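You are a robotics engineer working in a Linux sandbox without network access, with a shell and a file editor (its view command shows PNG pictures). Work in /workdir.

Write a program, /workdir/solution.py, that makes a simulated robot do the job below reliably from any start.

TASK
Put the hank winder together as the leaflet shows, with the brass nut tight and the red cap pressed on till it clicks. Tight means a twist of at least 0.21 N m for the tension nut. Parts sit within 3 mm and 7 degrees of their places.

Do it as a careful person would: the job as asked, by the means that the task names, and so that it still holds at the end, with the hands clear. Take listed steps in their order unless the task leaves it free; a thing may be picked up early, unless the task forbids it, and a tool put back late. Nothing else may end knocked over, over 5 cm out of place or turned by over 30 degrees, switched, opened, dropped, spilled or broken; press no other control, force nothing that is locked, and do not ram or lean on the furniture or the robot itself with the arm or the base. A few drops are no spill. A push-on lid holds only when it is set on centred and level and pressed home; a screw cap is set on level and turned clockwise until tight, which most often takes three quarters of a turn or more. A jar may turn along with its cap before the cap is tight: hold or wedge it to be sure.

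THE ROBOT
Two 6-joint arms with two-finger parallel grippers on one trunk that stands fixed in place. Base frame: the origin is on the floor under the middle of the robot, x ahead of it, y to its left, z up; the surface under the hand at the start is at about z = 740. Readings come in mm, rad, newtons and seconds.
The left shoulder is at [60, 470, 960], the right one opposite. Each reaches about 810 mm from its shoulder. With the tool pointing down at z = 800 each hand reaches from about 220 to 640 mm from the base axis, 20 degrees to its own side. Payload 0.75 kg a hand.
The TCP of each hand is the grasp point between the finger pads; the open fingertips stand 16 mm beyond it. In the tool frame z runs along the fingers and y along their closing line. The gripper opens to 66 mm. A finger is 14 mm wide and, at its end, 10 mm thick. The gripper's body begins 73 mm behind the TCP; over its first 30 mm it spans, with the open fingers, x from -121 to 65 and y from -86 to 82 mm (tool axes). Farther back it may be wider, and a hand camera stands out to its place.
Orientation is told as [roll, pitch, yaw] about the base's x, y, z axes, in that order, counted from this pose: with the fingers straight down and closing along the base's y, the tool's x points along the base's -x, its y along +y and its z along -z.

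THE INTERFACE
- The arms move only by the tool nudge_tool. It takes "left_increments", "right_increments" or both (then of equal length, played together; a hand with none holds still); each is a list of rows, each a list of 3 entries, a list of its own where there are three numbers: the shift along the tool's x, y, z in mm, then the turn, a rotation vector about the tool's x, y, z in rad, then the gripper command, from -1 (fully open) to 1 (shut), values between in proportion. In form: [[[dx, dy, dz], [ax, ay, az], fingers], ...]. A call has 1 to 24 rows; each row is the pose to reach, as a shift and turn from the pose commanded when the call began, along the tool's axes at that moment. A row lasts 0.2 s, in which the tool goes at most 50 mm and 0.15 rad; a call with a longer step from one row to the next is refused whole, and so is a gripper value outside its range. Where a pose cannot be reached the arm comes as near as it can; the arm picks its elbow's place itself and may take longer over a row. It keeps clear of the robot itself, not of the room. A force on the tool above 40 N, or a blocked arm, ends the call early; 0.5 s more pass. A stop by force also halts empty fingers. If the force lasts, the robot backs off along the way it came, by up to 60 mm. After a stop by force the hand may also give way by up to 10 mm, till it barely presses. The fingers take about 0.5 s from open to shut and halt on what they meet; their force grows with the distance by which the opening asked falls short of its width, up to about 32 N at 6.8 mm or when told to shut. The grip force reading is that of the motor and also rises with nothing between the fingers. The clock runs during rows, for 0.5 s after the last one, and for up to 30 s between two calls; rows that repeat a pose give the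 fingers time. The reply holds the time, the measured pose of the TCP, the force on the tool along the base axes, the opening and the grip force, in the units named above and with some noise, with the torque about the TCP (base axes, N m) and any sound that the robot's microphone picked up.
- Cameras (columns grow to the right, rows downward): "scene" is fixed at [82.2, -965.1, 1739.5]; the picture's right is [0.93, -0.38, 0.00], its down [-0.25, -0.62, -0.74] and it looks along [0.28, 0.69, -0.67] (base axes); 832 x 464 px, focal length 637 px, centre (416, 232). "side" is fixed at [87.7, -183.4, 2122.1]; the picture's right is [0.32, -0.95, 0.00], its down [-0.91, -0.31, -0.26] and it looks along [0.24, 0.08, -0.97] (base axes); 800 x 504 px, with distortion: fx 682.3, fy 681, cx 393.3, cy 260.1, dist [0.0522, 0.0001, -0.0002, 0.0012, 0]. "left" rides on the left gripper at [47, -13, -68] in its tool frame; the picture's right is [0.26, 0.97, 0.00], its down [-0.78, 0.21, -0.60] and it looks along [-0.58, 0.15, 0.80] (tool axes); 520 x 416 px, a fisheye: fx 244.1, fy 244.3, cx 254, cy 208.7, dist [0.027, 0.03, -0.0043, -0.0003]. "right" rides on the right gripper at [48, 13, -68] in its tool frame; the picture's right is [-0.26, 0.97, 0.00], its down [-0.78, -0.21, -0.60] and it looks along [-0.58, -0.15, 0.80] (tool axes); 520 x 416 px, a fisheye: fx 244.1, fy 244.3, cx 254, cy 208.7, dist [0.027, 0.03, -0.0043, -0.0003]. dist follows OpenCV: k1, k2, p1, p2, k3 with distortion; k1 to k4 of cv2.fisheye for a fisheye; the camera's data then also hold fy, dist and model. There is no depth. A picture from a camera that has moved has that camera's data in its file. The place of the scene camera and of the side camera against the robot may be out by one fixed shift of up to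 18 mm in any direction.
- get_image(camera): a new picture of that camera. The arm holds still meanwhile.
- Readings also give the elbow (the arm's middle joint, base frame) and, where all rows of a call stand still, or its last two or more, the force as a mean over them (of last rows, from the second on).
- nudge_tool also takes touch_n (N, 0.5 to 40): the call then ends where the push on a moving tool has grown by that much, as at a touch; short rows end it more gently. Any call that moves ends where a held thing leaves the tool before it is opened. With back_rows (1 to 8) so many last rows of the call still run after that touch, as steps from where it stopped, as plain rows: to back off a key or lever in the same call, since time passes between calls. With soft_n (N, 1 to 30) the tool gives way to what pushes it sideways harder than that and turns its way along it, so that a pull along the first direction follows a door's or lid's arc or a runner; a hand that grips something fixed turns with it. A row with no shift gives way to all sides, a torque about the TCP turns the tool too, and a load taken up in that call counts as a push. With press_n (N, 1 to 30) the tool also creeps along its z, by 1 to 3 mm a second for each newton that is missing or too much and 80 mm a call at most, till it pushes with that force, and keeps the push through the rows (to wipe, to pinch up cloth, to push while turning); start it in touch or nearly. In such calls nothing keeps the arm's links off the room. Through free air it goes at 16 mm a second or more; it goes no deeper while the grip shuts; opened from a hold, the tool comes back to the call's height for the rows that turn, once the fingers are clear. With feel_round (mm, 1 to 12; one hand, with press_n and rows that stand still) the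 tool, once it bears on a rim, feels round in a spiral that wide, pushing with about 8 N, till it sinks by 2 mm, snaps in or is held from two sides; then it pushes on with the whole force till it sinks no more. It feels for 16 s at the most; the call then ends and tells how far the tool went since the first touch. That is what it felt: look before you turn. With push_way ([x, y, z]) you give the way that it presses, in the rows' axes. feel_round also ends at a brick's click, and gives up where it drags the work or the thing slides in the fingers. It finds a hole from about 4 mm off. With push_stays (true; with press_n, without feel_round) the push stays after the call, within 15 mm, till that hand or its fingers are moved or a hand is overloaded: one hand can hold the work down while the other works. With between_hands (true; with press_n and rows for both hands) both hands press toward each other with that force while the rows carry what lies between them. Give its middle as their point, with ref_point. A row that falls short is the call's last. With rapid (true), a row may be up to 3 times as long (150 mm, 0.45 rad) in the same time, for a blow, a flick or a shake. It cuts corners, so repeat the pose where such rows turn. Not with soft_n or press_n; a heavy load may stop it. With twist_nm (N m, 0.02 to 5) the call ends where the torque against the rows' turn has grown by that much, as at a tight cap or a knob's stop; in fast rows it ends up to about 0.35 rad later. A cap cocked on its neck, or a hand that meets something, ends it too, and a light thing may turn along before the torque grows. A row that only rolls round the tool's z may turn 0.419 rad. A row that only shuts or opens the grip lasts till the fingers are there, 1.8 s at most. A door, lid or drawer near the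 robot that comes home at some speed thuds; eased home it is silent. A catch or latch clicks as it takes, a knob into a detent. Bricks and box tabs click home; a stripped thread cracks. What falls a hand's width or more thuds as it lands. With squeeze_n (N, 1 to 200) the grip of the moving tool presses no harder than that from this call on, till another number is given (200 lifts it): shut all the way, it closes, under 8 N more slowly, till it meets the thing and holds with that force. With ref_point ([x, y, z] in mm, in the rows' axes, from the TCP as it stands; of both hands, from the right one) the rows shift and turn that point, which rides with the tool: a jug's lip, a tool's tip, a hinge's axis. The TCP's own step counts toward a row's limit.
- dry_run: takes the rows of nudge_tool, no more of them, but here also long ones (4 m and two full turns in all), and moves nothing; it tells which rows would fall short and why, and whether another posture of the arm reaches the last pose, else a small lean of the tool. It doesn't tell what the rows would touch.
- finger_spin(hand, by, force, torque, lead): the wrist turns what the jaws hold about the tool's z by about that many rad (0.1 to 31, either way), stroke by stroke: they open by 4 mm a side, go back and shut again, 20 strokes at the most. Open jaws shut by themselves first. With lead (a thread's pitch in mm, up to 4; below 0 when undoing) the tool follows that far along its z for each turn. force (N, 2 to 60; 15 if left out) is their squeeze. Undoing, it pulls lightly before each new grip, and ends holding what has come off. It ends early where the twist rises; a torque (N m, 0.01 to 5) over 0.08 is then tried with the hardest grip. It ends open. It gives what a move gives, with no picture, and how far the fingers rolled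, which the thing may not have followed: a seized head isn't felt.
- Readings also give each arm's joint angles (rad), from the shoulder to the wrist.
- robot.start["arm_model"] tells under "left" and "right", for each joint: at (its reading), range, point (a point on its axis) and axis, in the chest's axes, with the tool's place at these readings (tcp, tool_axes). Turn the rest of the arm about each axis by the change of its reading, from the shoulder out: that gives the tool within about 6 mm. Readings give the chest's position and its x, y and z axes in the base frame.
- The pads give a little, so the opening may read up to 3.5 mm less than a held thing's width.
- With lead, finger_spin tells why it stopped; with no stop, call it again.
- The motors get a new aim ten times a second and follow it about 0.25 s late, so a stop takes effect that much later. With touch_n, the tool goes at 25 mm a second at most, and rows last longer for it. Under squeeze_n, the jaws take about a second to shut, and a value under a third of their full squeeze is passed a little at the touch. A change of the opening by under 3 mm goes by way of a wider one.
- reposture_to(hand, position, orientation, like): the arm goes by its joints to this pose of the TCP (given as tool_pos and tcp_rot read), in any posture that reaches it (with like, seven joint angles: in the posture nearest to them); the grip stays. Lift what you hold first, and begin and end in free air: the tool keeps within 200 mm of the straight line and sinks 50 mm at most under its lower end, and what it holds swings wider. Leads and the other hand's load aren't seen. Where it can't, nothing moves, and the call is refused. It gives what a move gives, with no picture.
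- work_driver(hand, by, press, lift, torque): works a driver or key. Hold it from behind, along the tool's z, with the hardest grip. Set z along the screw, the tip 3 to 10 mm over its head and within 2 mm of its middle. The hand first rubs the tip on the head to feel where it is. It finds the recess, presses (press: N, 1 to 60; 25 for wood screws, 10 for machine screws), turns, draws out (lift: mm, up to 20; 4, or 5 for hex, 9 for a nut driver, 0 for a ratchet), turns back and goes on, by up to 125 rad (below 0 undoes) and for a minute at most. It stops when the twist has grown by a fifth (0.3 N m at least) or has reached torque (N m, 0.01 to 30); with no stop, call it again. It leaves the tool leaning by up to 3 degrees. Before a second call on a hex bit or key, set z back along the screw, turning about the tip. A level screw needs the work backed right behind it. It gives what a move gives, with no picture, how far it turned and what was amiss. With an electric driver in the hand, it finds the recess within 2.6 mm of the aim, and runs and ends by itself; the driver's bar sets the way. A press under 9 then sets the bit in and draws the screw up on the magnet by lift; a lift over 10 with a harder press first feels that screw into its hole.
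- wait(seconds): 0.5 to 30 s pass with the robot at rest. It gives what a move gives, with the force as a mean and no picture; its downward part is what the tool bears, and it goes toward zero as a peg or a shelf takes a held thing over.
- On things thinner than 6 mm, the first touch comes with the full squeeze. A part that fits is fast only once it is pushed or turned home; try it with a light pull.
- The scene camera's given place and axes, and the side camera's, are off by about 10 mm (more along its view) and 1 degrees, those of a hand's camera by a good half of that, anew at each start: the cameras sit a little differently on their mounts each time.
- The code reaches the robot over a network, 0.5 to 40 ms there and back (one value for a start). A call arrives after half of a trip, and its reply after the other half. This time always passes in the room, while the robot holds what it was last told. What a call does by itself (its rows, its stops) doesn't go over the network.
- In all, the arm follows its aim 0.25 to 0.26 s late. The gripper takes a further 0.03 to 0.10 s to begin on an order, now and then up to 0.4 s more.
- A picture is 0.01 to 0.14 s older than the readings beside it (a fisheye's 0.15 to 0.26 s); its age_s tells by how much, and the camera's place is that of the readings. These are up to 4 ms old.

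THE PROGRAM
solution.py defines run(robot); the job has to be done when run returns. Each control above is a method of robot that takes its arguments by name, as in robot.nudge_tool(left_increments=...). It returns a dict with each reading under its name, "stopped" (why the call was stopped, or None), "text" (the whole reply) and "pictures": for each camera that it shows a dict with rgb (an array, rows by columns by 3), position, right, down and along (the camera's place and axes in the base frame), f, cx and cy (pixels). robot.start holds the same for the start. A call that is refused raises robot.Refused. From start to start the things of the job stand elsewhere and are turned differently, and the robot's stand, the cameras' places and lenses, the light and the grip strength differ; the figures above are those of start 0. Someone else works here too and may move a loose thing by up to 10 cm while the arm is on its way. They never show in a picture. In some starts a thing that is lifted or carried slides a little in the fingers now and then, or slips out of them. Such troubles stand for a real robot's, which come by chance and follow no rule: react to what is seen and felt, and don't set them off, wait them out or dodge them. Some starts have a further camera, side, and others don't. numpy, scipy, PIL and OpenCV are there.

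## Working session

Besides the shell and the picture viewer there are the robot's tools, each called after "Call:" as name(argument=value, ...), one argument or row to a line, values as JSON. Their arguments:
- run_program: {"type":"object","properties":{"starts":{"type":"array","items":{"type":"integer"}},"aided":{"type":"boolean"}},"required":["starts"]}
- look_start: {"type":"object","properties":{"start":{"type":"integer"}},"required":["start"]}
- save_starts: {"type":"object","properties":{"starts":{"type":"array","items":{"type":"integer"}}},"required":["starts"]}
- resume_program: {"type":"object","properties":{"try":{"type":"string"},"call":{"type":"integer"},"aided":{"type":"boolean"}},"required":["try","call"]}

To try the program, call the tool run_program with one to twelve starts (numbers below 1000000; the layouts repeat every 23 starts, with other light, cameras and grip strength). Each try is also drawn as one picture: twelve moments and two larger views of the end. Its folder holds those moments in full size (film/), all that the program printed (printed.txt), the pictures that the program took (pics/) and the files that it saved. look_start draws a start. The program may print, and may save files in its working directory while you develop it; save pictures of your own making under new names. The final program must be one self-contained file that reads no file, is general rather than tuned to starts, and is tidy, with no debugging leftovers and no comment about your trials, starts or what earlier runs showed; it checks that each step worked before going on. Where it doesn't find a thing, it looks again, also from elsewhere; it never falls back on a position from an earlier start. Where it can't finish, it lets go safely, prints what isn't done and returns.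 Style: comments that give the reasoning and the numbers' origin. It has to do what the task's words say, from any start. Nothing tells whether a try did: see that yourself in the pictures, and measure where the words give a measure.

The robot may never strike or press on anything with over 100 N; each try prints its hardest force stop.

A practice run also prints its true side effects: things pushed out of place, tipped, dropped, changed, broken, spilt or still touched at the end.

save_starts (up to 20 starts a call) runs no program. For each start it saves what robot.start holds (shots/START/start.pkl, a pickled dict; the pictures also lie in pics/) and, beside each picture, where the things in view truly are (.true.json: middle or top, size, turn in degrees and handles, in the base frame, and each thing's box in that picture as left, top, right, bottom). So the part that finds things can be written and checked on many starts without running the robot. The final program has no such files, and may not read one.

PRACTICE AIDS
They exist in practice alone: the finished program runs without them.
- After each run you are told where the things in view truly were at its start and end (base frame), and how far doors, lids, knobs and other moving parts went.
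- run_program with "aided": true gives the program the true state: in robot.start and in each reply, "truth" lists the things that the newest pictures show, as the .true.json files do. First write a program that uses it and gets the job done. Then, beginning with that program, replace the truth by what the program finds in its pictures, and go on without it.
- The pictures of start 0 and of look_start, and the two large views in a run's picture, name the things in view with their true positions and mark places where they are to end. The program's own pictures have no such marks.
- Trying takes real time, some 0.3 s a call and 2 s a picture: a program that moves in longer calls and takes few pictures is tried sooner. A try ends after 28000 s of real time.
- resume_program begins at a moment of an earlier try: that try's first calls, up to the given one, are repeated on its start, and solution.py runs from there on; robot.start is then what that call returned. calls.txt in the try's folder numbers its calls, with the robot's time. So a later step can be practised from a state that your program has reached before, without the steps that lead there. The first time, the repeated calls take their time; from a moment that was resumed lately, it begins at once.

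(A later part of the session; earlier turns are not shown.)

```bash
cd /workdir; cat src/d_hand.py; cat dbg.py
```

```text
# ------------------------------------------------------------------------------------------------ the hands

def friction_band(q):
    """Middle and half width of the range of (command - angle) in which each joint sticks.

    Measured by driving the joints to and fro. The shoulder's grows with the arm's weight, so with its reach.
    """
    lever = 306 * np.sin(q[1] + 0.196) + FOREARM * np.sin(q[1] + q[2])
    middle = np.array([0, 0.5 - 0.0022 * lever, -0.35, 0, -0.15, 0])
    half = np.array([0.14, 0.62 + 0.001 * lever, 0.45, 0.05, 0.18, 0.13])
    return middle * DEG, half * DEG


class Load:
    """A part in the fingers, and its pose in tool axes. It stands in for the grasp as that has turned out."""

    def __init__(self, part, grasp, tool):
        self.part, self.opening, self.width = part, grasp.opening, grasp.width
        self.origin, self.pose = tool @ inv(grasp.tool), inv(grasp.tool)

    @property
    def tool(self):
        return inv(self.pose)


class Hand:
    """One arm. Its joints are springs with dry friction; the readings tell exactly where they have got to."""

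    def __init__(self, robot, side, calibration, sounds):
        self.robot, self.side, self.calibration, self.sounds = robot, side, calibration, sounds
        self.slots = slice(0, 15) if side == "left" else slice(15, 30)
        self.casts = []
        self.note(robot.start)
        self.lead = friction_band(self.q)[0]  # how far each joint's command is believed to be ahead of its angle
        self.ways = np.zeros(6)  # which way each joint went when that was last known
        self.friction = np.ones(6)  # this arm's bands against the usual ones; learnt as it goes
        self.opening = OPEN
        self.load = None

    def note(self, reading):
        self.reading = reading
        self.q = inverse(self.side, read_pose(reading, self.side))
        self.width = reading[self.side + "_width"]
        self.listen(reading)

    def listen(self, reply):
        self.sounds += " ".join(re.findall(r"heard:(.*)", reply.get("text", ""))).replace(",", " ").split()

    def tool_at(self, q):
        error = self.calibration.state[self.slots]
        return at(error[6:9]) @ forward(self.side, q + error[:6])

    def joints_for(self, T, least_elbow=STRAIGHTEST):
        error = self.calibration.state[self.slots]
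        return inverse(self.side, at(-error[6:9]) @ T, least_elbow + error[2]) - error[:6]

    @property
    def tool(self):
        return self.tool_at(self.q)

    @property
    def holding(self):
        return self.load is not None and self.width > self.load.width - 6

    @property
    def slack(self):
        """A resting shoulder sticks till its command has gone on by up to 0.45 degrees: so many mm at the tool."""
        return 0.45 * DEG * max(norm((place_of(self.tool) - SHOULDER[self.side])[:2]), 400)

    @property
    def bearing(self):
        """Whether something pushes the tool up; on a free way down, the joints' friction reads as about 5 N."""
        return self.reading[self.side + "_ft_force"][2] > 5.5

    def band(self, q):
        middle, half = friction_band(q)
        return middle, half * self.friction

    def send(self, steps, **options):
        """One call, from poses relative to the last command. False if it was stopped."""
        rows = [[place_of(step).tolist(), turn_of(step).tolist(), 1 - 2 * self.opening / OPEN] for step in steps]
        try:
            self.note(self.robot.nudge_tool(**{self.side + "_increments": rows}, **options))
        except self.robot.Refused as refusal:
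            raise Trouble(f"a move was refused ({refusal})") from None
        if self.reading["stopped"]:  # the command is then the measured pose
            self.lead, self.ways = np.zeros((2, 6))
        return not self.reading["stopped"]

    def commands(self, path):
        """Commands for the rows of path, and the way that each joint goes last. Each leads by its friction."""
        middle, half = self.band(self.q)
        angles, ways, commands = self.q, 0, [self.q + self.lead]
        wanted = self.q + np.clip(self.lead, middle - half, middle + half)
        for q in path:
            middle, half = self.band(q)
            moves = abs(q - angles) > 0.025 * DEG
            ways = np.where(moves, np.sign(q - angles), ways)
            wanted = np.where(moves, q + middle + ways * half, wanted)
            angles = np.where(moves, q, angles)
            # Where a joint turns back its command leaps, and a row may take only 50 mm and 0.15 rad.
            step = inv(forward(self.side, commands[-1])) @ forward(self.side, wanted)
            excess = max(1, norm(place_of(step)) / 45, norm(turn_of(step)) / 0.135)
            commands.append(commands[-1] + (wanted - commands[-1]) / excess)
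        return np.array(commands), ways

    def learn(self, before, ways):
        """After a move through free air: a joint that has turned back shows how wide its band is."""
        middle, half = self.band(self.q)
        if norm(self.q - before) < 0.15:
            excess = ways * (self.lead - middle) / half - 1
            learnt = self.friction * (1 + (ways * self.ways < 0) * np.clip(0.25 * excess, -0.15, 0.15))
            self.friction = np.clip(learnt, 0.5, 1.8)
            middle, half = self.band(self.q)
        # A joint that has moved trails at the band's edge; one that has not is somewhere within the band.
        moved = (ways != 0) & (abs(self.q - before) > 0.06 * DEG)
        self.lead = np.where(moved, middle + ways * half, np.clip(self.lead, middle - half, middle + half))
        self.ways = np.where(moved, ways, self.ways)

    def play(self, path, pressing=False, **options):
        """Take the joints through the rows of path. False if something has stopped them.

        pressing: the tool may be held up. It then pushes with 1 to 2 N for each mm that it falls short, and the
        next call takes that push off again.
        """
        path, stops = list(path), 0
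        while path:
            before, rows, path = self.q, path[:24], path[24:]
            commands, ways = self.commands(rows)
            poses = forward(self.side, commands)
            arrived = self.send(inv(poses[0]) @ poses[1:], **options)
            if arrived:
                self.lead = commands[-1] - self.q
                if not pressing:
                    self.learn(before, ways)
            if self.load and not self.holding:
                raise Trouble("it is not between the fingers")
            if not arrived:
                stops += 1
                if self.q[2] > STRETCHED or stops > 2:
                    return False
                path = rows[norm(np.array(rows) - self.q).argmin():] + rows[-1:] + path
        return True

    def line(self, goal, pace, start=None, least_elbow=STRAIGHTEST):
        """Joint rows that take the wrist straight to a tool pose, gently at both ends; pace is in mm a row."""
        q = np.array([self.q if start is None else self.joints_for(start), self.joints_for(goal)])
        ends = self.tool_at(q)
        wrists = place_of(ends) - WRIST_TO_TCP * axis_of(ends)
        length = max(norm(wrists[1] - wrists[0]) + WRIST_TO_TCP * angle(*axis_of(ends)), 280 * abs(q[1] - q[0])[3:].sum())
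        count = int(length / pace) + 3
        speeds = np.minimum(np.minimum(np.arange(count) + 1, count - np.arange(count)), 3)
        shares = (np.cumsum(speeds) / speeds.sum())[:, None]
        poses = self.tool_at(q[0] + shares * (q[1] - q[0]))
        poses[:, :3, 3] = wrists[0] + shares * (wrists[1] - wrists[0]) + WRIST_TO_TCP * axis_of(poses)
        return self.joints_for(poses, least_elbow)

    def go(self, goal, pace=8.0, **options):
        path = self.line(goal, pace)
        return self.play([*path, path[-1]], **options)

    def miss(self, goal, point):
        """How far a point that rides with the tool is from where it would be with the tool at goal."""
        return apply(self.tool, point) - apply(goal, point)

    def steer(self, goal, point, sink, **options):
        """A small move that puts point where goal has it; sideways only, unless it is to sink.

        Turning back, the shoulder and the elbow miss by some mm. So the elbow rests and the shoulder only ever sinks,
        while the waist and the wrist, which have little friction, make up the rest with a lean of under a degree.
        """
        def error(q):
            T = self.tool_at(q)
            return np.r_[(apply(goal, point) - apply(T, point)) * (1, 1, sink), 25 * turn_of(goal @ inv(T))]

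        q, joints = self.q, np.eye(6)[[0, 1, 3, 4, 5] if sink else [0, 3, 4, 5]]
        for _ in range(2):
            slopes = np.array([error(q) - error(q + 1e-3 * joint) for joint in joints]) / 1e-3
            q = q + np.linalg.solve(slopes @ slopes.T + 50 * np.eye(len(joints)), slopes @ error(q)) @ joints
        return self.play([q] * 2, **options)

    def settle(self, goal, point, tolerance):
        """In free air, from above: correct until point is within tolerance of its goal sideways, and not above it."""
        for _ in range(6):
            miss = self.miss(goal, point)
            if norm(miss[:2]) > 4 or miss[2] > 12:
                self.go(at(max(miss[2] - 12, min(miss[2], 4)) * Z) @ goal)
            elif miss[2] > 1.2 or norm(miss[:2]) > tolerance:
                self.steer(goal, point, miss[2] > 1.2)
            else:
                break

    def lower(self, goal, point, step, way=Z):
        """Go down to goal step by step, or until the tool is held up. Gives the height that is left.

        In long steps the elbow joins in, which makes them less exact.
        """
        left, long = self.miss(goal, point)[2], step > 5
        for height in [*np.linspace(left, 0, max(int(np.ceil(left / step)), 0) + 1)[1:], -2]:
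            if height < 0 and (long or left < 1.8 or self.bearing):
                break  # the step beyond the goal is only for a shoulder that still sticks
            aim = at(height / way[2] * way) @ goal
            arrived = self.go(aim, 5, pressing=True) if long else self.steer(aim, point, True, pressing=True)
            left = self.miss(goal, point)[2]
            if left > height + self.slack * (1 if self.bearing else 2) + 4 * long or not arrived:
                break
        return left

    def roll(self, turn, step, **options):
        """Turn the last joint alone, by step a row; all else keeps its command."""
        command = self.q + self.lead + turn * np.eye(6)[5]
        arrived = self.send(about(Z, np.linspace(0, turn, int(abs(turn) / step) + 2)[1:]), **options)
        if arrived:
            self.lead = command - self.q
        return arrived

    def grip(self, opening, **options):
        self.opening = opening
        self.play([self.q] * 3, **options)

    def look(self):
        self.note(self.robot.wait(seconds=0.5))  # a picture is up to 0.26 s old, and the arm may still have been settling
        reply = self.robot.get_image(camera=self.side)
        self.listen(reply)
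        view = View(self, reply["pictures"][self.side])
        view.balance()
        return view
import pickle,time,traceback,builtins
np.set_printoptions(precision=1,suppress=True,linewidth=170)
LIMIT=2600; import resource
LOG=[]; CALLS=[]; EXTRA={'calls':CALLS}; NOW={'t':0,'n':0}; JOB=[]
_say=open('say.txt','w'); _tr=open('trace.txt','w')
def say(*a): builtins.print('%d %.0f'%(NOW['n'],NOW['t']),*a,file=_say,flush=True)
def print(*a,**k):
    if 'file' not in k: say('PRINT',*a)
    if 'file' in k or re.match('The winder is|Not done|CRASH|pics',str(a[0])): builtins.print(*a,**k)
_look=Hand.look
def look(self):
    v=_look(self); d={k:getattr(v,k) for k in('q','width','focal','centre','dist','read_mount','white')}; d.update(png=cv2.imencode('.jpg',v.raw,[cv2.IMWRITE_JPEG_QUALITY,99,cv2.IMWRITE_JPEG_SAMPLING_FACTOR,cv2.IMWRITE_JPEG_SAMPLING_FACTOR_444])[1],side=self.side,tag=EXTRA.get('tag',''),truth=self.reading.get('truth'),time=self.reading['time'],state=self.calibration.state.copy(),load=self.load and (self.load.part.shape.name,self.load.tool,self.load.pose),call=NOW['n'],parts=[(p.pose,p.fitted) for p in JOB[0].room.parts]); v.n=len(LOG); v.log=d; LOG.append(d); return v
Hand.look=look
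def save(job): r=job.room; EXTRA['room']=(r.leaflet,r.near_edge,r.left_edge); pickle.dump((LOG,job.calibration.state,EXTRA),open('log.pkl','wb'))
def deg(a): return np.round(np.degrees(a),1)
def desc(T,shape): return '%s %s tilt %.0f'%(shape.name,apply(T,shape.middle).round(1),np.degrees(angle(axis_of(T),Z))) if T is not None else shape.name+' NONE'
class Spy:
    def __init__(s,r): s.r=r; s.start=r.start; s.Refused=r.Refused
    def __getattr__(s,name):
        def call(**k):
            o=getattr(s.r,name)(**k); NOW['n']+=1
            if name=='get_image':
                if 'heard' in o.get('text',''): say('! image heard')
                return o
            if o['time']>LIMIT: raise SystemError('time limit')
            NOW['t']=o['time']; side=k.get('hand') or ('left' if 'left_increments' in k else 'right')
            rows=k.get(side+'_increments',[]); extra=[l for l in o['text'].split('\n') if not re.match(r'(left_|right_|time|chest|\w+ joints allow|stops so far)',l)]
            print(NOW['n'],'%.1f'%o['time'],side[0],len(rows),{a:b for a,b in k.items() if 'incr' not in a} or '',np.array(o[side+'_tool_pos']),'F',np.array(o[side+'_ft_force']),'w',o[side+'_width'],'q',np.array2string(np.array(o[side+'_joint angles'])[[0,1,3,4,5,6]],precision=2),' '.join(extra)[:300],file=_tr,flush=True)
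            if o['stopped'] or 'heard' in o['text'] or 'out of reach' in o['text']: say('!',side[0],re.sub(r'stopped in row|\(\w+ hand\)|\(the readings.*?\)|; the commanded.*?one','',' '.join(extra))[:120])
            return o
        return call
def wrap(cls,name,after=None,before=None):
    f=getattr(cls,name)
    def g(self,*a,**k):
        b=before(self,*a,**k) if before else None; n=NOW['n']; r=f(self,*a,**k)
        if after: after(self,r,b,NOW['n']-n,*a,**k)
        return r
    setattr(cls,name,g)
F=lambda h:np.array(h.reading[h.side+'_ft_force'])
wrap(Worker,'__init__',lambda s,*a:JOB.append(s))
wrap(Worker,'survey',lambda s,*a:say('survey',len(LOG),'leaflet',s.room.leaflet is not None and place_of(s.room.leaflet),'missing',[p.shape.name for p in s.room.parts if p.pose is None]))
wrap(Worker,'search',lambda s,r,b,n,parts,*a:say('search',len(LOG),[desc(p.pose,p.shape) for p in parts]))
wrap(Worker,'find_plates',lambda s,*a:say('plates',s.calibration.state[30:]))
wrap(Worker,'look_at_base',lambda s,r,b,*a:(BASE not in r.edges or norm(s.calibration.state[33:35]-b[33:35])>1) and say('base',r.n,BASE in r.edges,(s.calibration.state-b)[33:]*(1,1,57.3)),lambda s,*a:s.calibration.state.copy())
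wrap(Handler,'take',lambda s,r,b,n,p,m:say('took w',m.hand.width),lambda s,p,m:say('MOVE',len(LOG)-1,desc(p.pose,p.shape),m.hand.side[0],'lean %.0f z %.0f'%(np.degrees(np.arctan2(-m.grasp.tool[0,2]-m.grasp.tool[1,2],-m.grasp.tool[2,2])),apply(m.grasp.tool,BITE)[2]),'cost %.1f'%m.cost,'final' if m.seat.final else 'relay tilt %.0f'%np.degrees(angle(axis_of(m.seat.pose),Z))))
wrap(Handler,'drag',lambda s,r,*a:say('DRAG',r))
wrap(Handler,'straddle',lambda s,r,b,n,p,m:say(' miss',m.hand.miss(m.tool,BITE)))
def _m(s,r,b,n,l,v):
    v.log['seen']=r; v.log['by']=_caller()
    if r is None: return say(' inhand',v.n,'NONE')
    d=r@inv(l.pose); e=place_of(v.tool@r-s.seat_of(l.part).pose); say(' inhand',v.n,apply(d,BITE)-BITE,'tilt',deg(turn_of(d)[1]),'err %s'%e if norm(e)<15 else '')
wrap(Handler,'measure',_m)
import inspect as _i
def _caller(): return _i.currentframe().f_back.f_back.f_back.f_code.co_name
wrap(Hand,'lower',lambda h,r,b,n,g,p,step,*a:_caller()!='straddle' and say('  lower',_caller(),step,'from',b,'to',h.miss(g,p),'F %.0f'%F(h)[2]),lambda h,g,p,*a:h.miss(g,p))
wrap(Assembler,'seen_seated',lambda s,r,b,n,p,v:say('SEEN' if r else 'NOT SEEN',p.shape.name,v[0].n,'+%d'%n if n else ''))
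wrap(Assembler,'enter',lambda s,r,b,n,h,*a:say(' enter',r is not None,'calls',n,'fr',h.friction))
wrap(Assembler,'seated',lambda s,r,b,n,p,T:_caller()=='insert' and say(' held',len(LOG)-1,place_of(T-s.seat_of(p).pose),'' if r else 'DOUBT'))
wrap(Assembler,'search_winder',lambda s,r,b,n,p:say('on winder',len(LOG),desc(p.pose,p.shape)))
wrap(Assembler,'press_with_fingertips',lambda s,*a:say('FINGERTIPS',s.cap_holds))
TW=[]
wrap(Assembler,'twist',lambda s,r,*a:TW.append(round(r*100)))
wrap(Assembler,'screw_down',lambda s,*a:(say('screw',s.nut_tight,TW),TW.clear()))
wrap(Assembler,'tighten',lambda s,r,b,n,h:TW.append('=%.2f w %.1f %.1f'%(r,b,h.width)),lambda s,h:(TW.append('T'),h.width)[1])
wrap(Assembler,'press',lambda s,r,b,n,h,t,p:say(' press',n,s.cap_holds,h.miss(t,p)))
wrap(Assembler,'straighten',lambda s,*a:say('STRAIGHTENED'))
wrap(Handler,'follow_arm',lambda s,r,*a:say(' arm' if r else ' ARM UNSEEN',deg(turn_of(inv(s.seat_of(s.part(ARM)).pose)@s.part(ARM).pose)[2]),place_of(inv(s.seat_of(s.part(ARM)).pose)@s.part(ARM).pose)))
_run=run
def run(robot):
    try: _run(Spy(robot))
    except Exception: say(traceback.format_exc()); print('CRASH')
    finally:
        save(JOB[0]); print('pics',len(LOG),'cpu %.0f'%time.process_time(),'mem',resource.getrusage(0).ru_maxrss//1024,'fitted',sum(p.fitted for p in JOB[0].room.parts))
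```

```bash
cd /workdir; cat src/e_room.py
```

```text
# ------------------------------------------------------------------------------------------------ the room

BOARD_TOP, BASE_TOP, TALLEST = 749.0, 754.0, 816.0
# On the base, in its frame: place and height of the tip.
FEED_SPINDLE, ARM_SPINDLE, SOCKET = np.array([[0, 115, 834.6], [0, -65, 810.6], [0, 52, 774.0]])
STACKS = (FEED_SPINDLE, (WASHER, SPOOL, CONE, NUT)), (SOCKET, (GUIDE,)), (ARM_SPINDLE, (BUSH, ARM, CAP))
NUT_THREAD = 7.2  # how far above its seat the nut rests on the thread before it is turned
PAPER = Paint((-0.05, 0.2), (-0.15, 0.1), (0.35, 2.0))


def groundness(colours):
    table = np.exp(-0.5 * (norm(colours[..., :2]) / 0.03) ** 2) * (abs(colours[..., 2]) < 0.35)
    return np.maximum(table, np.maximum(*(norm(colours[..., :2] - c[:2]) < 0.1 for c in (WOOD, GREEN))))


def post(x, y, top, radius):
    points = block((-radius, -radius, top), (radius, radius, top), 1)
    return points[norm(points[:, :2]) <= radius] + (x, y, 0)


def slab(x, y, top, half_x, half_y):
    return block((x - half_x, y - half_y, top), (x + half_x, y + half_y, top), 1.3)


def board_fittings():
    """The board's locating pins, rails, peg cups and the line guide's holder, in its frame."""
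    pins = (-95, -120), (-95, -45), (-95, 30), (-95, 115), (-10, -125), (85, 115)
    return np.vstack([post(x, y, 755, 3) for x, y in pins] + [slab(-10, y, 757, 20, 4) for y in (-5, 85)]
                     + [post(90, y, 764, 11) for y in (-50, 20)] + [slab(90, -125, 765, 16, 13)])


def gripper_body():
    """Points on the rail, the cameras and the wrist, in tool axes, some 4 mm larger than measured."""
    return np.vstack([block((-37, -82, -102), (37, 82, -72), 9), block((35, -32, -100), (72, 32, -60), 9),
                      block((-124, -32, -142), (-60, 32, -92), 12), block((-45, -45, -240), (50, 45, -110), 25)])


@lru_cache(maxsize=32)
def gripper_fingers(width):
    """Points on both fingers, close enough together to notice a spindle."""
    rings = np.concatenate([finger(FINGER_BULK, side, width, 5) for side in (1, -1)])
    between = (rings + np.roll(rings, 1, 1)) / 2
    return np.concatenate([rings, between[:, (1, 2, 5, 6)]], 1).reshape(-1, 3)


BODY = gripper_body()
DECK = slab(130, 0, 838, 34, 650)  # the robot's own, which carries both arms: up to x = 160 and z = 833, and a margin


class Heights:
    """The height of whatever stands on the table, on a 2 mm grid."""

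    CORNER, STEP, SIZE = np.array([100.0, -900.0]), 2.0, (450, 800)

    def __init__(self, z=None):
        self.z = np.full(self.SIZE, TABLE, np.float32) if z is None else z

    def cells(self, points):
        index = ((points[..., :2] - self.CORNER) / self.STEP + 0.5).astype(int)
        return np.clip(index[..., 0], 0, self.SIZE[0] - 1), np.clip(index[..., 1], 0, self.SIZE[1] - 1)

    def plus(self, *clouds):
        z = self.z.copy()
        for points in clouds:
            np.maximum.at(z, self.cells(points), points[:, 2])
        return Heights(z)

    def widened(self, margin, operation=cv2.dilate):
        size = 2 * round(margin / self.STEP) + 1
        return Heights(operation(self.z, cv2.getStructuringElement(cv2.MORPH_ELLIPSE if size > 3 else 0, (size, size))))

    def under(self, points):
        return self.z[self.cells(points)]

    def gap(self, poses, points):
        """For each pose, how far the lowest of the points is above what is under it."""
        gaps = [np.zeros(0)]
        for first in range(0, len(poses), 100):
            moved = apply(poses[first:first + 100], points)
            gaps.append((moved[..., 2] - self.under(moved)).min(1))
        return np.concatenate(gaps)


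def votes(views, points, tests, on_table=None):
    """For each colour test, the share of the pictures in which each point looks that colour; near ones count more.

    Floor and leaflet are pale as well, so paleness counts only where the line of sight ends on_table.
    """
    totals, weights = np.zeros((len(tests), len(points))), np.full(len(points), 0.15)
    for view in views:
        uv = view.project(points)
        weight = view.clear(uv) * np.minimum(250 / norm(points - view.eye), 1) ** 3
        seen = np.nonzero(weight > 0.08)[0]
        colours = view.colour(uv[seen])
        weights[seen] += weight[seen]
        behind = view.eye + (points[seen] - view.eye) * ((TABLE - view.eye[2]) / (points[seen, 2:] - view.eye[2]))
        for total, test in zip(totals, tests):
            total[seen] += weight[seen] * test(colours) * (on_table(behind) if test is paleness else 1)
    return totals / weights


def find_leaflet(views):
    """Pose of the middle of the leaflet's foot, 420 mm wide: paper behind that line and none in front of it."""
    xs, ys, best = np.arange(450, 900, 4), np.arange(-700, 500, 4), (0.3, None)
    paper = votes(views, grid(xs, ys, [TABLE]), [PAPER]).reshape(len(xs), len(ys))
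    for yaw in np.arange(-18, 19, 1.5) * DEG:
        spots = apply(about(Z, yaw), grid(xs, ys, [TABLE]))
        turned = sample(paper, (spots[:, 1::-1] - (ys[0], xs[0])) / 4).reshape(paper.shape)
        strip = cv2.blur(turned, (420 // 4, 3))
        score = (strip[4:] - strip[:-4]).ravel()
        if score.max() > best[0]:
            best = score.max(), pose(yaw * Z, spots[score.argmax() + 2 * len(ys)])
    return best[1]


def find_table(views, board):
    """The table's near edge (x) and left edge (y), going outward across the board, whose middle is given."""
    xs, ys = board[0] + np.arange(120, -400, -4), board[1] + np.arange(-120, 400, 4)
    ground = votes(views, grid(xs, ys, [TABLE]), [groundness]).reshape(len(xs), len(ys))
    rows, columns = (np.percentile(ground, 88, axis) for axis in (1, 0))
    return xs[np.cumsum(rows - 0.5).argmax()], ys[np.cumsum(columns - 0.5).argmax()]


def leaflet_points(foot):
    """The sheet leans back 134 mm on its way up to 265 mm; it is taken 8 mm nearer and 25 mm wider on either side."""
    points = block((-8, -235, 0), (200, 235, 0), 1.3)
    points[:, 2] = np.minimum((points[:, 0] + 10) * 265 / 134, 275)
    return apply(foot, points)


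class Part:
    def __init__(self, shape):
        self.shape = shape
        self.pose = None  # unknown until it is found
        self.last_seen = None
        self.views = []  # the pictures that show it where it lies now
        self.fitted = False  # in its place on the winder
        self.failed = []  # the tool poses at which taking it has not worked

    @property
    def middle(self):
        return apply(self.pose, self.shape.middle)

    def lose(self, spot):
        """It has to be found anew, first round spot."""
        self.pose, self.fitted, self.last_seen = None, False, spot


def telling_views(views, spot, count=3):
    """The nearest pictures that show spot well and from clearly different directions."""
    around = spot + 12 * np.vstack([np.eye(3), -np.eye(3)])
    shown = {view: view.clear(view.project(around)).mean() for view in views}
    chosen = []
    for view in sorted(views, key=lambda view: norm(view.eye - spot) / (shown[view] + 0.01) ** 2):
        if shown[view] > 0.6 and all(angle(view.eye - spot, other.eye - spot) > 15 * DEG for other in chosen):
            chosen.append(view)
    return chosen[:count]


class Room:
    def __init__(self, calibration):
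        self.calibration = calibration
        self.parts = [Part(shape) for shape in (WASHER, SPOOL, CONE, NUT, GUIDE, BUSH, ARM, CAP, PEG, PEG)]
        self.leaflet = self.near_edge = self.left_edge = None
        self.fixtures, self.mapped_base = Heights(), np.eye(4)

    @property
    def board(self):
        return BOARD.pose(self.calibration.state)

    @property
    def base(self):
        return BASE.pose(self.calibration.state)

    def map_fixtures(self):
        """Everything but the parts. Until the leaflet is found, a long one is assumed close behind the board."""
        for part in self.parts:
            if part.fitted:  # it has gone along with the base
                part.pose = self.base @ inv(self.mapped_base) @ part.pose
        self.mapped_base = self.base
        on_board = np.vstack([slab(0, 0, BOARD_TOP, *BOARD.half), board_fittings()])
        on_base = np.vstack([slab(0, 0, BASE_TOP, *BASE.half), post(*FEED_SPINDLE, 4), post(*ARM_SPINDLE, 4),
                             slab(*SOCKET, 16, 13), slab(0, -400, 800, 250, 170)])  # the last is the other kit
        feet = [self.leaflet] if self.leaflet is not None else [
            at((self.board[0, 3] + 170, y, TABLE)) for y in (-400, 0, 400)]
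        self.fixtures = Heights().plus(apply(self.board, on_board), apply(self.base, on_base), DECK,
                                       *map(leaflet_points, feet))

    def heights(self, without=None):
        return self.fixtures.plus(*(apply(part.pose, part.shape.solid) for part in self.parts
                                    if part.pose is not None and part is not without))

    def loose(self, besides=None):
        return [part for part in self.parts if part.pose is not None and not part.fitted and part is not besides]

    def gone(self, part, view):
        """Whether a picture has a clear line of sight to where the part was, and does not show it there."""
        shape = part.shape
        points, normals = apply(part.pose, shape.faces[:, :3]), rotate(part.pose, shape.faces[:, 3:6])
        sight = unit(view.eye - points)
        steps = points + sight * np.arange(12, 130, 4)[:, None, None]
        open_view = (self.heights(without=part).widened(4).under(steps) < steps[..., 2]).all(0)
        facing = np.maximum(dot(sight, normals), 0) * shape.shows_paint(sight, normals)
        weight = facing * open_view * view.shows(points) * (norm(view.eye - points) < 260)
        paint = shape.likeness(view.colour(view.project(points)), shape.faces[:, 6], view.shaded)
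        return weight.sum() > 0.5 * facing.sum() and weight @ paint < 0.15 * weight.sum()

    def on_table(self, points):
        """Which points lie over the open table, at least 6 mm inside its edges and in front of the leaflet."""
        inside = (points[:, 0] > self.near_edge + 6) & (points[:, 1] < self.left_edge - 6)
        if self.leaflet is None:
            return inside
        behind, beside, _ = apply(inv(self.leaflet), points).T
        return inside & ((behind < -6) | (abs(beside) > 225 + np.maximum(behind, 0)))

    def fit(self, shape, views, guesses):
        """Fit a loose part. If it seems to stand flat on table, board or base, it is tried exactly so as well:
        pictures from above tell its height and tilt less well than that does."""
        fit = Fit(shape, views, guesses)
        if shape is ARM:
            fit = Fit(shape, views, slid(shape, fit.pose))
        T = fit.pose if axis_of(fit.pose)[2] > 0 else flipped(shape, fit.pose)
        x, y, bottom = place_of(T)
        level = max([TABLE] + [top for plate, top in ((BOARD, BOARD_TOP), (BASE, BASE_TOP)) if np.all(
            abs(apply(inv(plate.pose(self.calibration.state)), place_of(T))[:2]) < plate.half)])
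        if angle(axis_of(T), Z) < 25 * DEG and abs(bottom - level) < 14:
            T = frame(T[:3, 0], Z, (x, y, level))
            T = T if axis_of(fit.pose)[2] > 0 else flipped(shape, T)
            flat = Fit(shape, views, T[None], (5, 3, 2, 1.2), (20, 20, 0.2, 0.003, 0.003, 0.6))
            if flat.score > 0.85 * fit.score:
                return flat
        return fit

    def candidates(self, parts, views):
        """Fits of these parts' shapes at the spots where their colours show from all sides, each with its pictures."""
        xs, ys = np.arange(self.near_edge - 40, 780, 3), np.arange(self.base[1, 3] - 230, self.left_edge + 60, 3)
        spots = grid(xs, ys, [TABLE])
        spots[:, 2] = self.fixtures.widened(6, cv2.erode).under(spots)
        free = (spots[:, 2] < 760) & (self.heights().under(spots) <= self.fixtures.under(spots))
        shapes, heights = list(dict.fromkeys(part.shape for part in parts)), np.array([9, 18, 28, 42])
        tests = [paleness if shape.paints[0] is PALE else shape.paints[0] for shape in shapes]
        levels = np.array([votes(views, spots + height * Z, tests, self.on_table) for height in heights])
        # When only a few parts are left to find, fainter spots are tried as well.
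        spare, faint = (2, 0.3) if len(parts) > 3 else (5, 0.08)
        for k, shape in enumerate(shapes):
            blurred = [cv2.GaussianBlur((free * level).reshape(len(xs), -1), (0, 0), min(shape.radius, 16) / 6).ravel()
                       for level in levels[heights < shape.height + 8, k]]
            strength, extent = np.max(blurred, 0), max(shape.radius, shape.height / 2)
            lookalikes = sum(part.shape.paints[0] is shape.paints[0] for part in parts)
            for tried in range(lookalikes + spare):
                if strength.max() < (0.08 if tried < lookalikes else faint):
                    break
                spot = spots[strength.argmax()].copy()
                core = (norm(spots - spot) < 1.7 * extent) & (strength > 0.7 * strength.max())
                spot[:2] = spots[core, :2].mean(0)
                strength[norm(spots[:, :2] - spot[:2]) < 1.1 * extent + 8] = 0
                chosen = telling_views(views, spot + 12 * Z)
                if len(chosen) > 1:
                    yield self.fit(shape, chosen, resting_poses(shape, spot)), shape, chosen

    def find(self, parts, views):
        """Find these parts in the pictures. The best fits choose first, and no two parts share a spot."""
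        for fit, shape, chosen in sorted(self.candidates(parts, views), key=lambda candidate: -candidate[0].score):
            middle = apply(fit.pose, shape.middle)
            taken = any(norm(part.middle - middle) < 16 for part in self.parts if part.pose is not None)
            wanted = [part for part in parts if part.shape is shape and part.pose is None]
            if wanted and not taken and fit.good:
                wanted[0].pose, wanted[0].views = fit.pose, chosen
```

```bash
cd /workdir; cat src/f_plan.py src/g_worker.py
```

```text
# ------------------------------------------------------------------------------------------------ planning a move

# Where to take hold: x and z on the part, its width there, azimuth of the closing line, cost. The lower the hold,
# the more of the pads is on the part. The winding arm is taken by an end only to bring it nearer.
HOLDS = {
    WASHER: [(0, 6.5, 42, 0, 0), (0, 8.5, 42, 0, 0.4), (0, 10.5, 42, 0, 1.2)],
    SPOOL: [(0, 20, 56, 0, 0), (0, 28, 56, 0, 0.2), (0, 35, 56, 0, 0.8)],
    CONE: [(0, 5.8, 36, 0, 0), (0, 7.5, 36, 0, 0.6), (0, 9.2, 36, 0, 2)],
    NUT: [(0, 11, 32, 0, 0), (0, 13, 32, 0, 0.2), (0, 16, 32, 0, 1)],
    GUIDE: [(0, z, width, azimuth, cost) for z, cost in ((30, 0), (38, 0.2), (46, 0.8))
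            for width, azimuth in ((12, 0), (18, 90))],
    BUSH: [(0, 13, 26, 0, 0), (0, 18, 26, 0, 0.2), (0, 23, 26, 0, 0.8)],
    ARM: [(0, 7, 28, 0, 0), (0, 11, 28, 0, 0.4)] + [(x, z, 28, 0, abs(x) / 50 + cost) for x in (-65, -35, 35, 65)
                                                    for z, cost in ((9, 0), (12, 1.5))],
    CAP: [(0, 7.5, 22, 0, 0), (0, 10, 22, 0, 0.3), (0, 13, 22, 0, 1)],
    PEG: [(0, 23, 16, 0, 0), (0, 30, 16, 0, 0.6), (0, 40, 16, 0, 1), (0, 50, 16, 0, 1.3)],
}


def way_out(T):
    """The direction nearest to upward that keeps the fingers in their planes."""
    closing = T[..., :3, 1]
    return unit(Z - closing * closing[..., 2:])


class Grasp:
    """A way to hold a part. lean: between the tool's axis and the part's, about the closing line."""

    def __init__(self, shape, hold, lean):
        x, z, self.width, azimuth, cost = hold
        self.tool = at((x, 0, z)) @ about(Z, azimuth * DEG) @ about(Y, lean) @ POINTING_DOWN @ at(-BITE)
        self.lean, self.fits = lean, x == 0 and abs(lean) < 56 * DEG
        self.opening = min(OPEN, (2 * shape.radius if shape.round else self.width) + 14)  # 7 mm clear on either side
        self.cost = cost + 1.8 * min(abs(lean), np.pi - abs(lean)) ** 2


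class Space:
    """Tells how good tool poses are, among all things but the part to be moved."""

    def __init__(self, room, part):
        others = room.heights(without=part)
        self.tight, self.wide = others.widened(2), others.widened(8)
        self.body = room.heights().widened(4)
        # As a last resort a fingertip may come down on the table or the board; the soft arm gives way.
        self.last_resort = Heights(self.tight.z - 4 * (self.tight.z <= BOARD_TOP))

    def costs(self, hand, tools, opening, rise=60, picking=False, near=False):
        """Infinite where the gripper would touch, or where the pose or the one rise above it is out of reach.

        near: a pose that takes little moving is preferred.
        """
        costs = np.full(len(tools), np.inf)
        index = np.nonzero(axis_of(tools)[:, 2] < -np.cos(63 * DEG))[0]
        for up in (0, rise):
            index = index[room_to_limits(hand.joints_for(at(up * Z) @ tools[index])) > 0]
        fingers, ground = gripper_fingers(opening), self.last_resort if picking else self.tight
        for back in (0, 25) if picking else (0,):
            index = index[ground.gap(at(back * way_out(tools[index])) @ tools[index], fingers) > 1]
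        index = index[(self.body if picking else self.wide).gap(tools[index], BODY) > 2]
        q, raised = (hand.joints_for(at(up * Z) @ tools[index]) for up in (0, rise))
        under_tips = self.tight.gap(tools[index], fingers[fingers[:, 2] > 0])
        costs[index] = (0.8 * (self.wide.gap(tools[index], fingers[::3]) < 0) + (under_tips < 1) * (4.5 - under_tips)
                        + 0.5 * (self.wide.gap(tools[index], BODY[::5]) < 15)
                        + 1.5 * abs(tools[index, 2, 1]) + 0.4 * (1 + axis_of(tools[index])[:, 2])
                        + 7 * np.maximum(STRETCHED - np.minimum(q, raised)[:, 2], 0)
                        + 2 * np.maximum(0.55 - q[:, 4], 0)  # a nearly straight wrist is singular too
                        + 0.15 * q[:, 3] ** 2 + 0.03 * q[:, 5] ** 2 + 0.8 * near * np.minimum(norm(q - hand.q), 0.8))
        return costs


class Seat:
    """Where a part is to be let go, as poses that will all do, and how far above that it meets its spindle or hole."""

    def __init__(self, poses, depth=0.0):
        self.poses, self.pose, self.depth, self.final = poses, poses[0], depth, depth > 0


class Move:
    """A part picked with a hand at a tool pose and taken to a seat."""

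    def __init__(self, cost=np.inf, hand=None, grasp=None, tool=None, seat=None):
        self.cost, self.hand, self.grasp, self.tool, self.seat = cost, hand, grasp, tool, seat


class Planner:
    """Chooses how to get a part to its seat: at once, or by way of a free spot."""

    RELAY = 2.0  # the cost of setting a part down on the way

    def __init__(self, room, hands, part, seat):
        self.room, self.hands, self.part, self.shape, self.seat = room, hands, part, part.shape, seat
        self.space = Space(room, part)
        self.grasps = [[Grasp(self.shape, hold, lean * DEG) for lean in range(-180, 180, 5)] for hold in HOLDS[self.shape]]
        self.upright = [[grasp for grasp in row[24:49:2] if grasp.fits] for row in self.grasps[:2]]
        self.known = {}

    def fitting_cost(self, hand, grasp):
        """Of putting the part in its seat with this grasp."""
        if grasp.fits and (hand, grasp) not in self.known:
            costs = self.space.costs(hand, self.seat.poses @ grasp.tool, grasp.opening, self.seat.depth + 25)
            reach = norm((place_of(self.seat.pose) - SHOULDER[hand.side])[:2])
            # A stretched arm is the less exact, and a leaning camera sees little of the base and of the part's tilt:
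            # beyond about 25 degrees a relay is the better way.
            self.known[hand, grasp] = costs.min() + max(reach - 620, 0) / 40 + min(10 * grasp.lean ** 2, 5)
        return self.known.get((hand, grasp), np.inf)

    def picks(self, T, grasps, near=None, aside=0):
        """For each hand and grasp, the best way to pick the part up from pose T.

        aside: along the closing line, so that one finger comes down that much closer to the part.
        """
        shape = self.shape
        if shape.round:  # so that one of the spins has the closing line level
            T = frame(Z + 1e-3 * X, axis_of(T), place_of(T))
        poses = np.concatenate([side @ spins(shape) for side in ([T, flipped(shape, T)] if shape.reversible else [T])])
        variants = [(poses, 0)]
        if shape is ARM:  # it rolls into line with the pads as they close, which lets the tool lean across it
            variants += [(poses @ at(shape.middle) @ about(X, skew * DEG) @ at(-shape.middle), 0.07 * abs(skew))
                         for skew in (5, -5, 10, -10, 14, -14)]
        elif abs(T[2, 2]) < 0.7:  # a thin part on its side leaves little room under its axis
            variants.append((at(2.5 * Z) @ poses, 0.6))
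        extra = np.repeat([cost for _, cost in variants], len(poses))
        poses = np.concatenate([poses for poses, _ in variants])
        moves = []
        for hand in self.hands:
            for row in grasps:
                tools = poses @ np.array([grasp.tool for grasp in row])[:, None] @ at(aside * Y)
                costs = self.space.costs(hand, tools.reshape(-1, 4, 4), row[0].opening, picking=True, near=hand is near)
                costs = costs.reshape(len(row), -1) + extra + 0.7 * (near not in (None, hand))
                for failed in self.part.failed:  # what has not worked gives way to something else
                    costs += (norm(place_of(tools - failed)) < 12) & (norm(norm((tools - failed)[..., :3, :3])) < 0.45)
                moves += [Move(cost.min() + grasp.cost, hand, grasp, tool[cost.argmin()])
                          for grasp, cost, tool in zip(row, costs, tools) if cost.min() < np.inf]
        return sorted(moves, key=lambda move: move.cost)

    def direct(self, picks):
        best = Move()
        for move in picks:
            if move.cost < best.cost and move.cost + self.fitting_cost(move.hand, move.grasp) < best.cost:
                best = Move(move.cost + self.fitting_cost(move.hand, move.grasp), move.hand, move.grasp, move.tool, self.seat)
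        return best

    def free_spots(self, away_from):
        """Flat, roomy spots on or beside the board, as well within both arms' reach as may be."""
        board, base = place_of(self.room.board), place_of(self.room.base)
        reach = min(self.shape.radius, 30) + 8
        spots = grid(board[0] + np.arange(-165, 100, 8), np.arange(base[1], board[1] + 130, 8), [0])
        heights = self.space.tight
        spots[:, 2] = heights.under(spots)
        flat = heights.widened(reach).under(spots) - heights.widened(0.6 * reach, cv2.erode).under(spots) < 1
        spots = spots[flat & (spots[:, 2] < BOARD_TOP + 1) & (spots[:, 0] > self.room.near_edge + 55)]
        for place in away_from:
            spots = spots[norm(spots[:, :2] - place[:2]) > 120]
        right, left = (norm((spots - SHOULDER[side])[:, :2]) for side in ("right", "left"))
        costs = np.maximum(right - 560, 0) / 40 + np.maximum(left - 560, 0) / 80
        for margin in (12, 25, 45):
            costs += np.minimum((heights.widened(reach + margin).under(spots) - spots[:, 2]) / 30, 0.5)
        chosen = []
        for spot in spots[np.argsort(costs)]:
            if len(chosen) < (8 if self.shape is ARM else 4) and all(norm(spot - other) > 40 for other in chosen):
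                chosen.append(spot)
        return chosen

    def set_down(self, spot, tilt, grasp):
        """The part's poses, all round, resting on spot with its axis tilted about the closing line."""
        T = about(grasp.tool[:3, 1], tilt) @ at(-self.shape.middle)
        return at(spot - Z * apply(T, self.shape.solid)[:, 2].min()) @ about(Z, np.arange(0, 360, 15) * DEG) @ T

    def onward_cost(self, T):
        """Of the move that follows once the part rests at T, if there is room for it.

        A further relay counts about 6, and 9 if the part could not even be stood upright from there.
        """
        key = tuple(np.r_[place_of(T), axis_of(T), T[:2, 0] ** 2, T[0, 0] * T[1, 0]][:6 if self.shape.round else 9].round(2))
            self.known[key] = np.inf
            if self.space.wide.gap(T[None], self.shape.solid[::7]) > -1:
                picks = self.picks(T, self.upright[:1 if self.shape is ARM else 2])
                further = np.inf if self.shape is ARM else min([9] + [5.5 + 0.3 * move.cost for move in picks])
                self.known[key] = min(self.direct(picks).cost, further)

    def relay(self, picks, best, away_from):
        """Set the part down upright, or so nearly that it falls upright; failing that, on its side."""
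        # A peg stands on its thin pin only if set down straight; the squat parts right themselves from 25 degrees.
        slack = () if self.shape in (PEG, GUIDE, ARM) else (8, -8, 16, -16, 24, -24)
        tilts = [(tilt, 0.06 * abs(tilt)) for tilt in (0, *slack)]
        if self.shape is not ARM:
            tilts += [(tilt, 3 + 0.03 * (abs(tilt) - 90)) for tilt in (90, -90, 105, -105)]
        for spot in self.free_spots(away_from):
            for move in picks:
                for tilt, penalty in tilts:
                    cost = move.cost + self.RELAY + penalty
                    tool = move.grasp.tool
                    if cost < best.cost and axis_of(about(tool[:3, 1], tilt * DEG) @ tool)[2] < -0.49:
                        poses = self.set_down(spot, tilt * DEG, move.grasp)
                        rests = self.set_down(spot, round(tilt / 90) * 90 * DEG, move.grasp)
                        costs = cost + self.space.costs(move.hand, poses @ tool, move.grasp.opening)
                        costs += [self.onward_cost(T) if so_far < best.cost else np.inf for T, so_far in zip(rests, costs)]
                        if costs.min() < best.cost:
                            seat = Seat(poses[costs < costs.min() + 0.6])
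                            best = Move(costs.min(), move.hand, move.grasp, move.tool, seat)
        return best

    def pull(self):
        """The best way to drag the winding arm, about along its length, to where it can be picked up; or None."""
        best, solid = Move(), apply(self.part.pose, ARM.solid)
        core = apply(self.part.pose, ARM.middle + 0.7 * (ARM.solid[::7] - ARM.middle) / (0.7, 1, 1))  # it may brush by
        azimuth, lean, roll = grid(np.arange(0, 360, 15), (0, 15, 25, 35, 45), (0, 180)).T * DEG
        # The lower edge of the 14 mm wide fingertips is set on the leading end, and the other end trails.
        tips = at(np.outer(7 * np.sin(lean), Z)) @ about(Z, azimuth) @ about(Y, lean) @ about(Z, roll) @ POINTING_DOWN
        for sign, turn in grid((1, -1), (0, 3, -3, 6, -6, 12, -12)):
            head, tail = apply(self.part.pose, ARM.middle + np.outer((60 * sign, -80 * sign), X))
            tools = at(np.r_[head[:2], solid[norm((solid - head)[:, :2]) < 10, 2].max()]) @ tips @ at(-TIPS)
            costs = np.array([self.space.costs(hand, tools, 0) for hand in self.hands])
            for length in range(0, 201, 20):
                shift = at(tail) @ about(Z, turn * DEG) @ at(length * unit((head - tail) * (1, 1, 0)) - tail)
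                if self.space.tight.gap(shift[None], core)[0] < 0 or not self.room.on_table(apply(shift, core)).all():
                    break
                costs = np.maximum(costs, [self.space.costs(hand, shift @ tools, 0) for hand in self.hands])
                if length > 0 and costs.min() < best.cost:
                    T, (hand, k) = shift @ self.part.pose, np.unravel_index(costs.argmin(), costs.shape)
                    cost = costs.min() + min([np.inf] + [move.cost for move in self.picks(T, self.grasps)])
                    if cost < best.cost:
                        best = Move(cost, self.hands[hand], None, tools[k], Seat(T[None]))
        return best if best.hand else None

    def plan(self, near=None, away_from=()):
        """The first move of the best way to the seat, or else to a spot away_from some places; None if there is none."""
        for aside in (0, 4, -4):
            picks = self.picks(self.part.pose, self.grasps, near, aside)
            best = Move() if away_from else self.direct(picks)
            if picks and best.cost > self.RELAY + picks[0].cost:
                best = self.relay(picks, best, away_from)
            if best.hand:
                return best
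        return None
# ------------------------------------------------------------------------------------------------ moving and looking

class Worker:
    """Moves the hands about the room without touching anything, and looks at things."""

    def __init__(self, robot):
        self.calibration, self.sounds = Calibration(), []
        self.hands = [Hand(robot, side, self.calibration, self.sounds) for side in ("right", "left")]
        self.right, self.left = self.hands
        self.room = Room(self.calibration)
        self.swept = []  # the pictures of the last sweep

    def rest_pose(self, hand):
        """Above the arm's own foot, clear of the table and of the other arm."""
        return at(SHOULDER[hand.side] + (220, 0, 70)) @ POINTING_DOWN

    def rest(self, hand):
        if norm(place_of(hand.tool) - place_of(self.rest_pose(hand))) > 60:
            self.cross(hand, self.rest_pose(hand))

    def travel(self, hand, goal):
        self.rest(self.left if hand is self.right else self.right)
        self.cross(hand, goal)

    def cross(self, hand, goal):
        """Go up as far as needed, across and down to goal."""
        heights = self.room.heights().widened(10)
        points = np.vstack([BODY, gripper_fingers(round(max(hand.opening, hand.width)))])
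        if hand.load:
            points = np.vstack([points, apply(hand.load.pose, hand.load.part.shape.solid[::9])])
        pace = 22 if hand.load else 26
        for _ in range(3):
            # Rising at the rim of its reach, the arm draws in rather than stretch any more.
            start, elbow = hand.tool, min(STRETCHED, hand.q[2], hand.joints_for(goal)[2])
            if norm(place_of(goal - start)[:2]) > 80:  # a tall part may have been moved into the way
                heights = Heights(np.maximum(heights.z, TALLEST))
            for rise, drop in sorted(grid(*[(0, 15, 30, 50, 75, 100, 140, 200)] * 2), key=sum):
                over, above = at(rise * Z) @ start, at(drop * Z) @ goal
                if heights.gap(np.array([over, above]), points).min() > 10:
                    path = hand.line(above, pace, over, elbow)
                    if heights.gap(hand.tool_at(path), points).min() > 10:
                        break
            else:
                raise Trouble("no free way")
            path = [*(hand.line(over, pace, None, elbow) if rise else []), *path,
                    *(hand.line(goal, pace, above, elbow) if drop else [])]
            if hand.play(path + path[-1:]):
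                return
            hand.go(at(25 * Z) @ hand.tool, 10)
            pace = 14
        raise Trouble("the way is blocked")

    def look(self, hand, calibrating=False):
        view = hand.look()
        self.calibration.add(view, 45 if calibrating else 16)
        if calibrating:
            self.calibration.refine(view)
        return view

    def find_plates(self):
        """Find the base and the board from high up: once they are known, first near where they were."""
        calibration, known = self.calibration, bool(self.calibration.views)
        for attempt, (x, y) in enumerate(((400, -120), (400, -250), (340, -30), (480, -200), (420, -400), (400, -120))):
            self.travel(self.right, at((x, y, 1050)) @ POINTING_DOWN)
            view, before = self.right.look(), (calibration.state.copy(), calibration.information)
            if known and attempt < 2:
                calibration.loosen(BASE, 15)
                calibration.loosen(BOARD, 3)
            else:
                calibration.find_plates(view)
            calibration.add(view, 45)
            if view.fixes(BASE) and (known or view.fixes(BOARD)):
                self.room.map_fixtures()
                return view
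            calibration.state, calibration.information = before
        raise Trouble("the base and the parts board are not to be seen")

    def look_at_base(self, hand, slid):
        """A picture from just over the base, which may have slid by about so much since the last one."""
        self.calibration.loosen(BASE, slid)
        view = self.look(hand)
        if BASE not in view.edges:
            self.calibration.loosen(BASE, 8)
            self.calibration.add(view, 45)
        self.room.map_fixtures()
        return view

    def check_base(self, hand):
        """A picture after the hand has worked on the base. If that leaves the base's place open, it is found anew."""
        view = self.look_at_base(hand, 2.5)
        if not view.fixes(BASE):
            self.find_plates()
            view.locate()
        return view

    def look_at(self, spot, distance, earlier=(), hands=None, varied=False):
        """Take a picture of spot with the tool distance from it, from another direction than the earlier ones.

        varied: from wrist angles unlike those of the pictures so far, which is what calibration needs.
        """
        azimuth, lean, roll = grid(np.arange(0, 360, 30), (0, 15, 30, 45), np.arange(0, 360, 30)).T * DEG
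        heights = self.room.heights().widened(14)
        for back in (distance, distance + 50, distance + 100):
            poses = at(spot) @ about(Z, azimuth) @ about(Y, -lean) @ about(Z, roll) @ POINTING_DOWN @ at(-back * Z)
            options = []
            for hand in hands or self.hands:
                q = hand.joints_for(poses)
                eyes = apply(poses, np.array([[48.0, 0, -68]]))[:, 0]
                cost = (0.2 * norm(q - hand.q) + 0.5 * lean + 0.5 * np.maximum(abs(q[:, 3]) - 0.9, 0)
                        + 7 * np.maximum(STRETCHED - q[:, 2], 0))
                for view in earlier:
                    cost += 4 * np.maximum(35 * DEG - angle(eyes - spot, view.eye - spot), 0)
                if varied:
                    used = [view.q for view in self.calibration.views if view.hand is hand] + [hand.q]
                    cost -= np.min([norm((q - other) * (1, 1, 1, 1.5, 1.5, 0.6)) for other in used], 0)
                # Until an arm is calibrated, and the parts are found, the hand keeps well above the tallest part.
                usable = (room_to_limits(q) > 0.05) & (place_of(poses)[:, 2] > (870 if varied else 0))
                options += [(cost[k], hand, poses[k]) for k in np.nonzero(usable)[0]]
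            for _, hand, goal in sorted(options, key=lambda option: option[0]):
                if heights.gap(goal[None], np.vstack([BODY, gripper_fingers(OPEN)]))[0] > 18:
                    if hand.opening < OPEN:
                        hand.grip(OPEN)
                    self.travel(hand, goal)
                    return self.look(hand, varied)
        return None

    def sweep(self, varied=False):
        """Pictures of the whole work area, each hand taking the spots on its side."""
        board, base = self.room.board, self.room.base
        plan = [(self.right, base, ((0, -80), (-60, 60), (70, 100))),
                (self.right, board, ((130, -160), (130, -60), (20, -90), (-130, -140), (-110, -30), (0, 0))),
                (self.left, board, ((-130, 150), (0, 160), (130, 160), (140, 50), (110, -60), (0, -40), (-90, -110),
                                    (-120, 40)))]
        views = [self.look_at(apply(plate, np.array([x, y, BOARD_TOP])), 150, self.swept, [hand], varied)
                 for hand, plate, spots in plan for x, y in spots]
        self.swept = [view for view in views if view]
        return self.swept

    def survey(self):
        """Find the plates from high up, calibrate both arms on them, then find the leaflet and the parts."""
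        view = self.find_plates()
        self.calibration.refine(view)
        self.travel(self.left, at((380, self.room.board[1, 3] + 80, 1040)) @ POINTING_DOWN)
        views = [view, self.look(self.left, True)] + self.sweep(True)
        for view in views:
            view.locate()
        self.room.leaflet = find_leaflet(views)
        self.room.near_edge, self.room.left_edge = find_table(views, place_of(self.room.board))
        self.room.map_fixtures()
        self.room.find(self.room.parts, views)
        missing = [part for part in self.room.parts if part.pose is None]
        if missing:
            self.search(missing)

    def confirm(self, part, view):
        """Sharpen a part's pose with a new picture. False if that picture does not show it there."""
        shape = part.shape
        for old in part.views:
            old.locate()
        views = [view] + [old for old in part.views if angle(old.eye - part.middle, view.eye - part.middle) > 15 * DEG][:3]
        spot = np.r_[part.middle[:2], apply(part.pose, shape.solid)[:, 2].min()]
        fit = self.room.fit(shape, views, np.concatenate([[part.pose], resting_poses(shape, spot)]))
        if not Fit(shape, [view], fit.pose[None], (1.5, 1.2), (0.3, 0.3, 0.3, 0.01, 0.01, 0.01)).good:
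            return False
        part.pose, part.views = fit.pose, views
        return True

    def search(self, parts, spot=None):
        """Look for parts round spot, and then everywhere."""
        views = []
        if spot is not None:
            for distance in (130, 190):
                for _ in range(2):
                    views += filter(None, [self.look_at(spot, distance, views)])
                self.room.find(parts, views)
                parts = [part for part in parts if part.pose is None]
                if not parts:
                    return
        self.room.find(parts, views + self.sweep())
```

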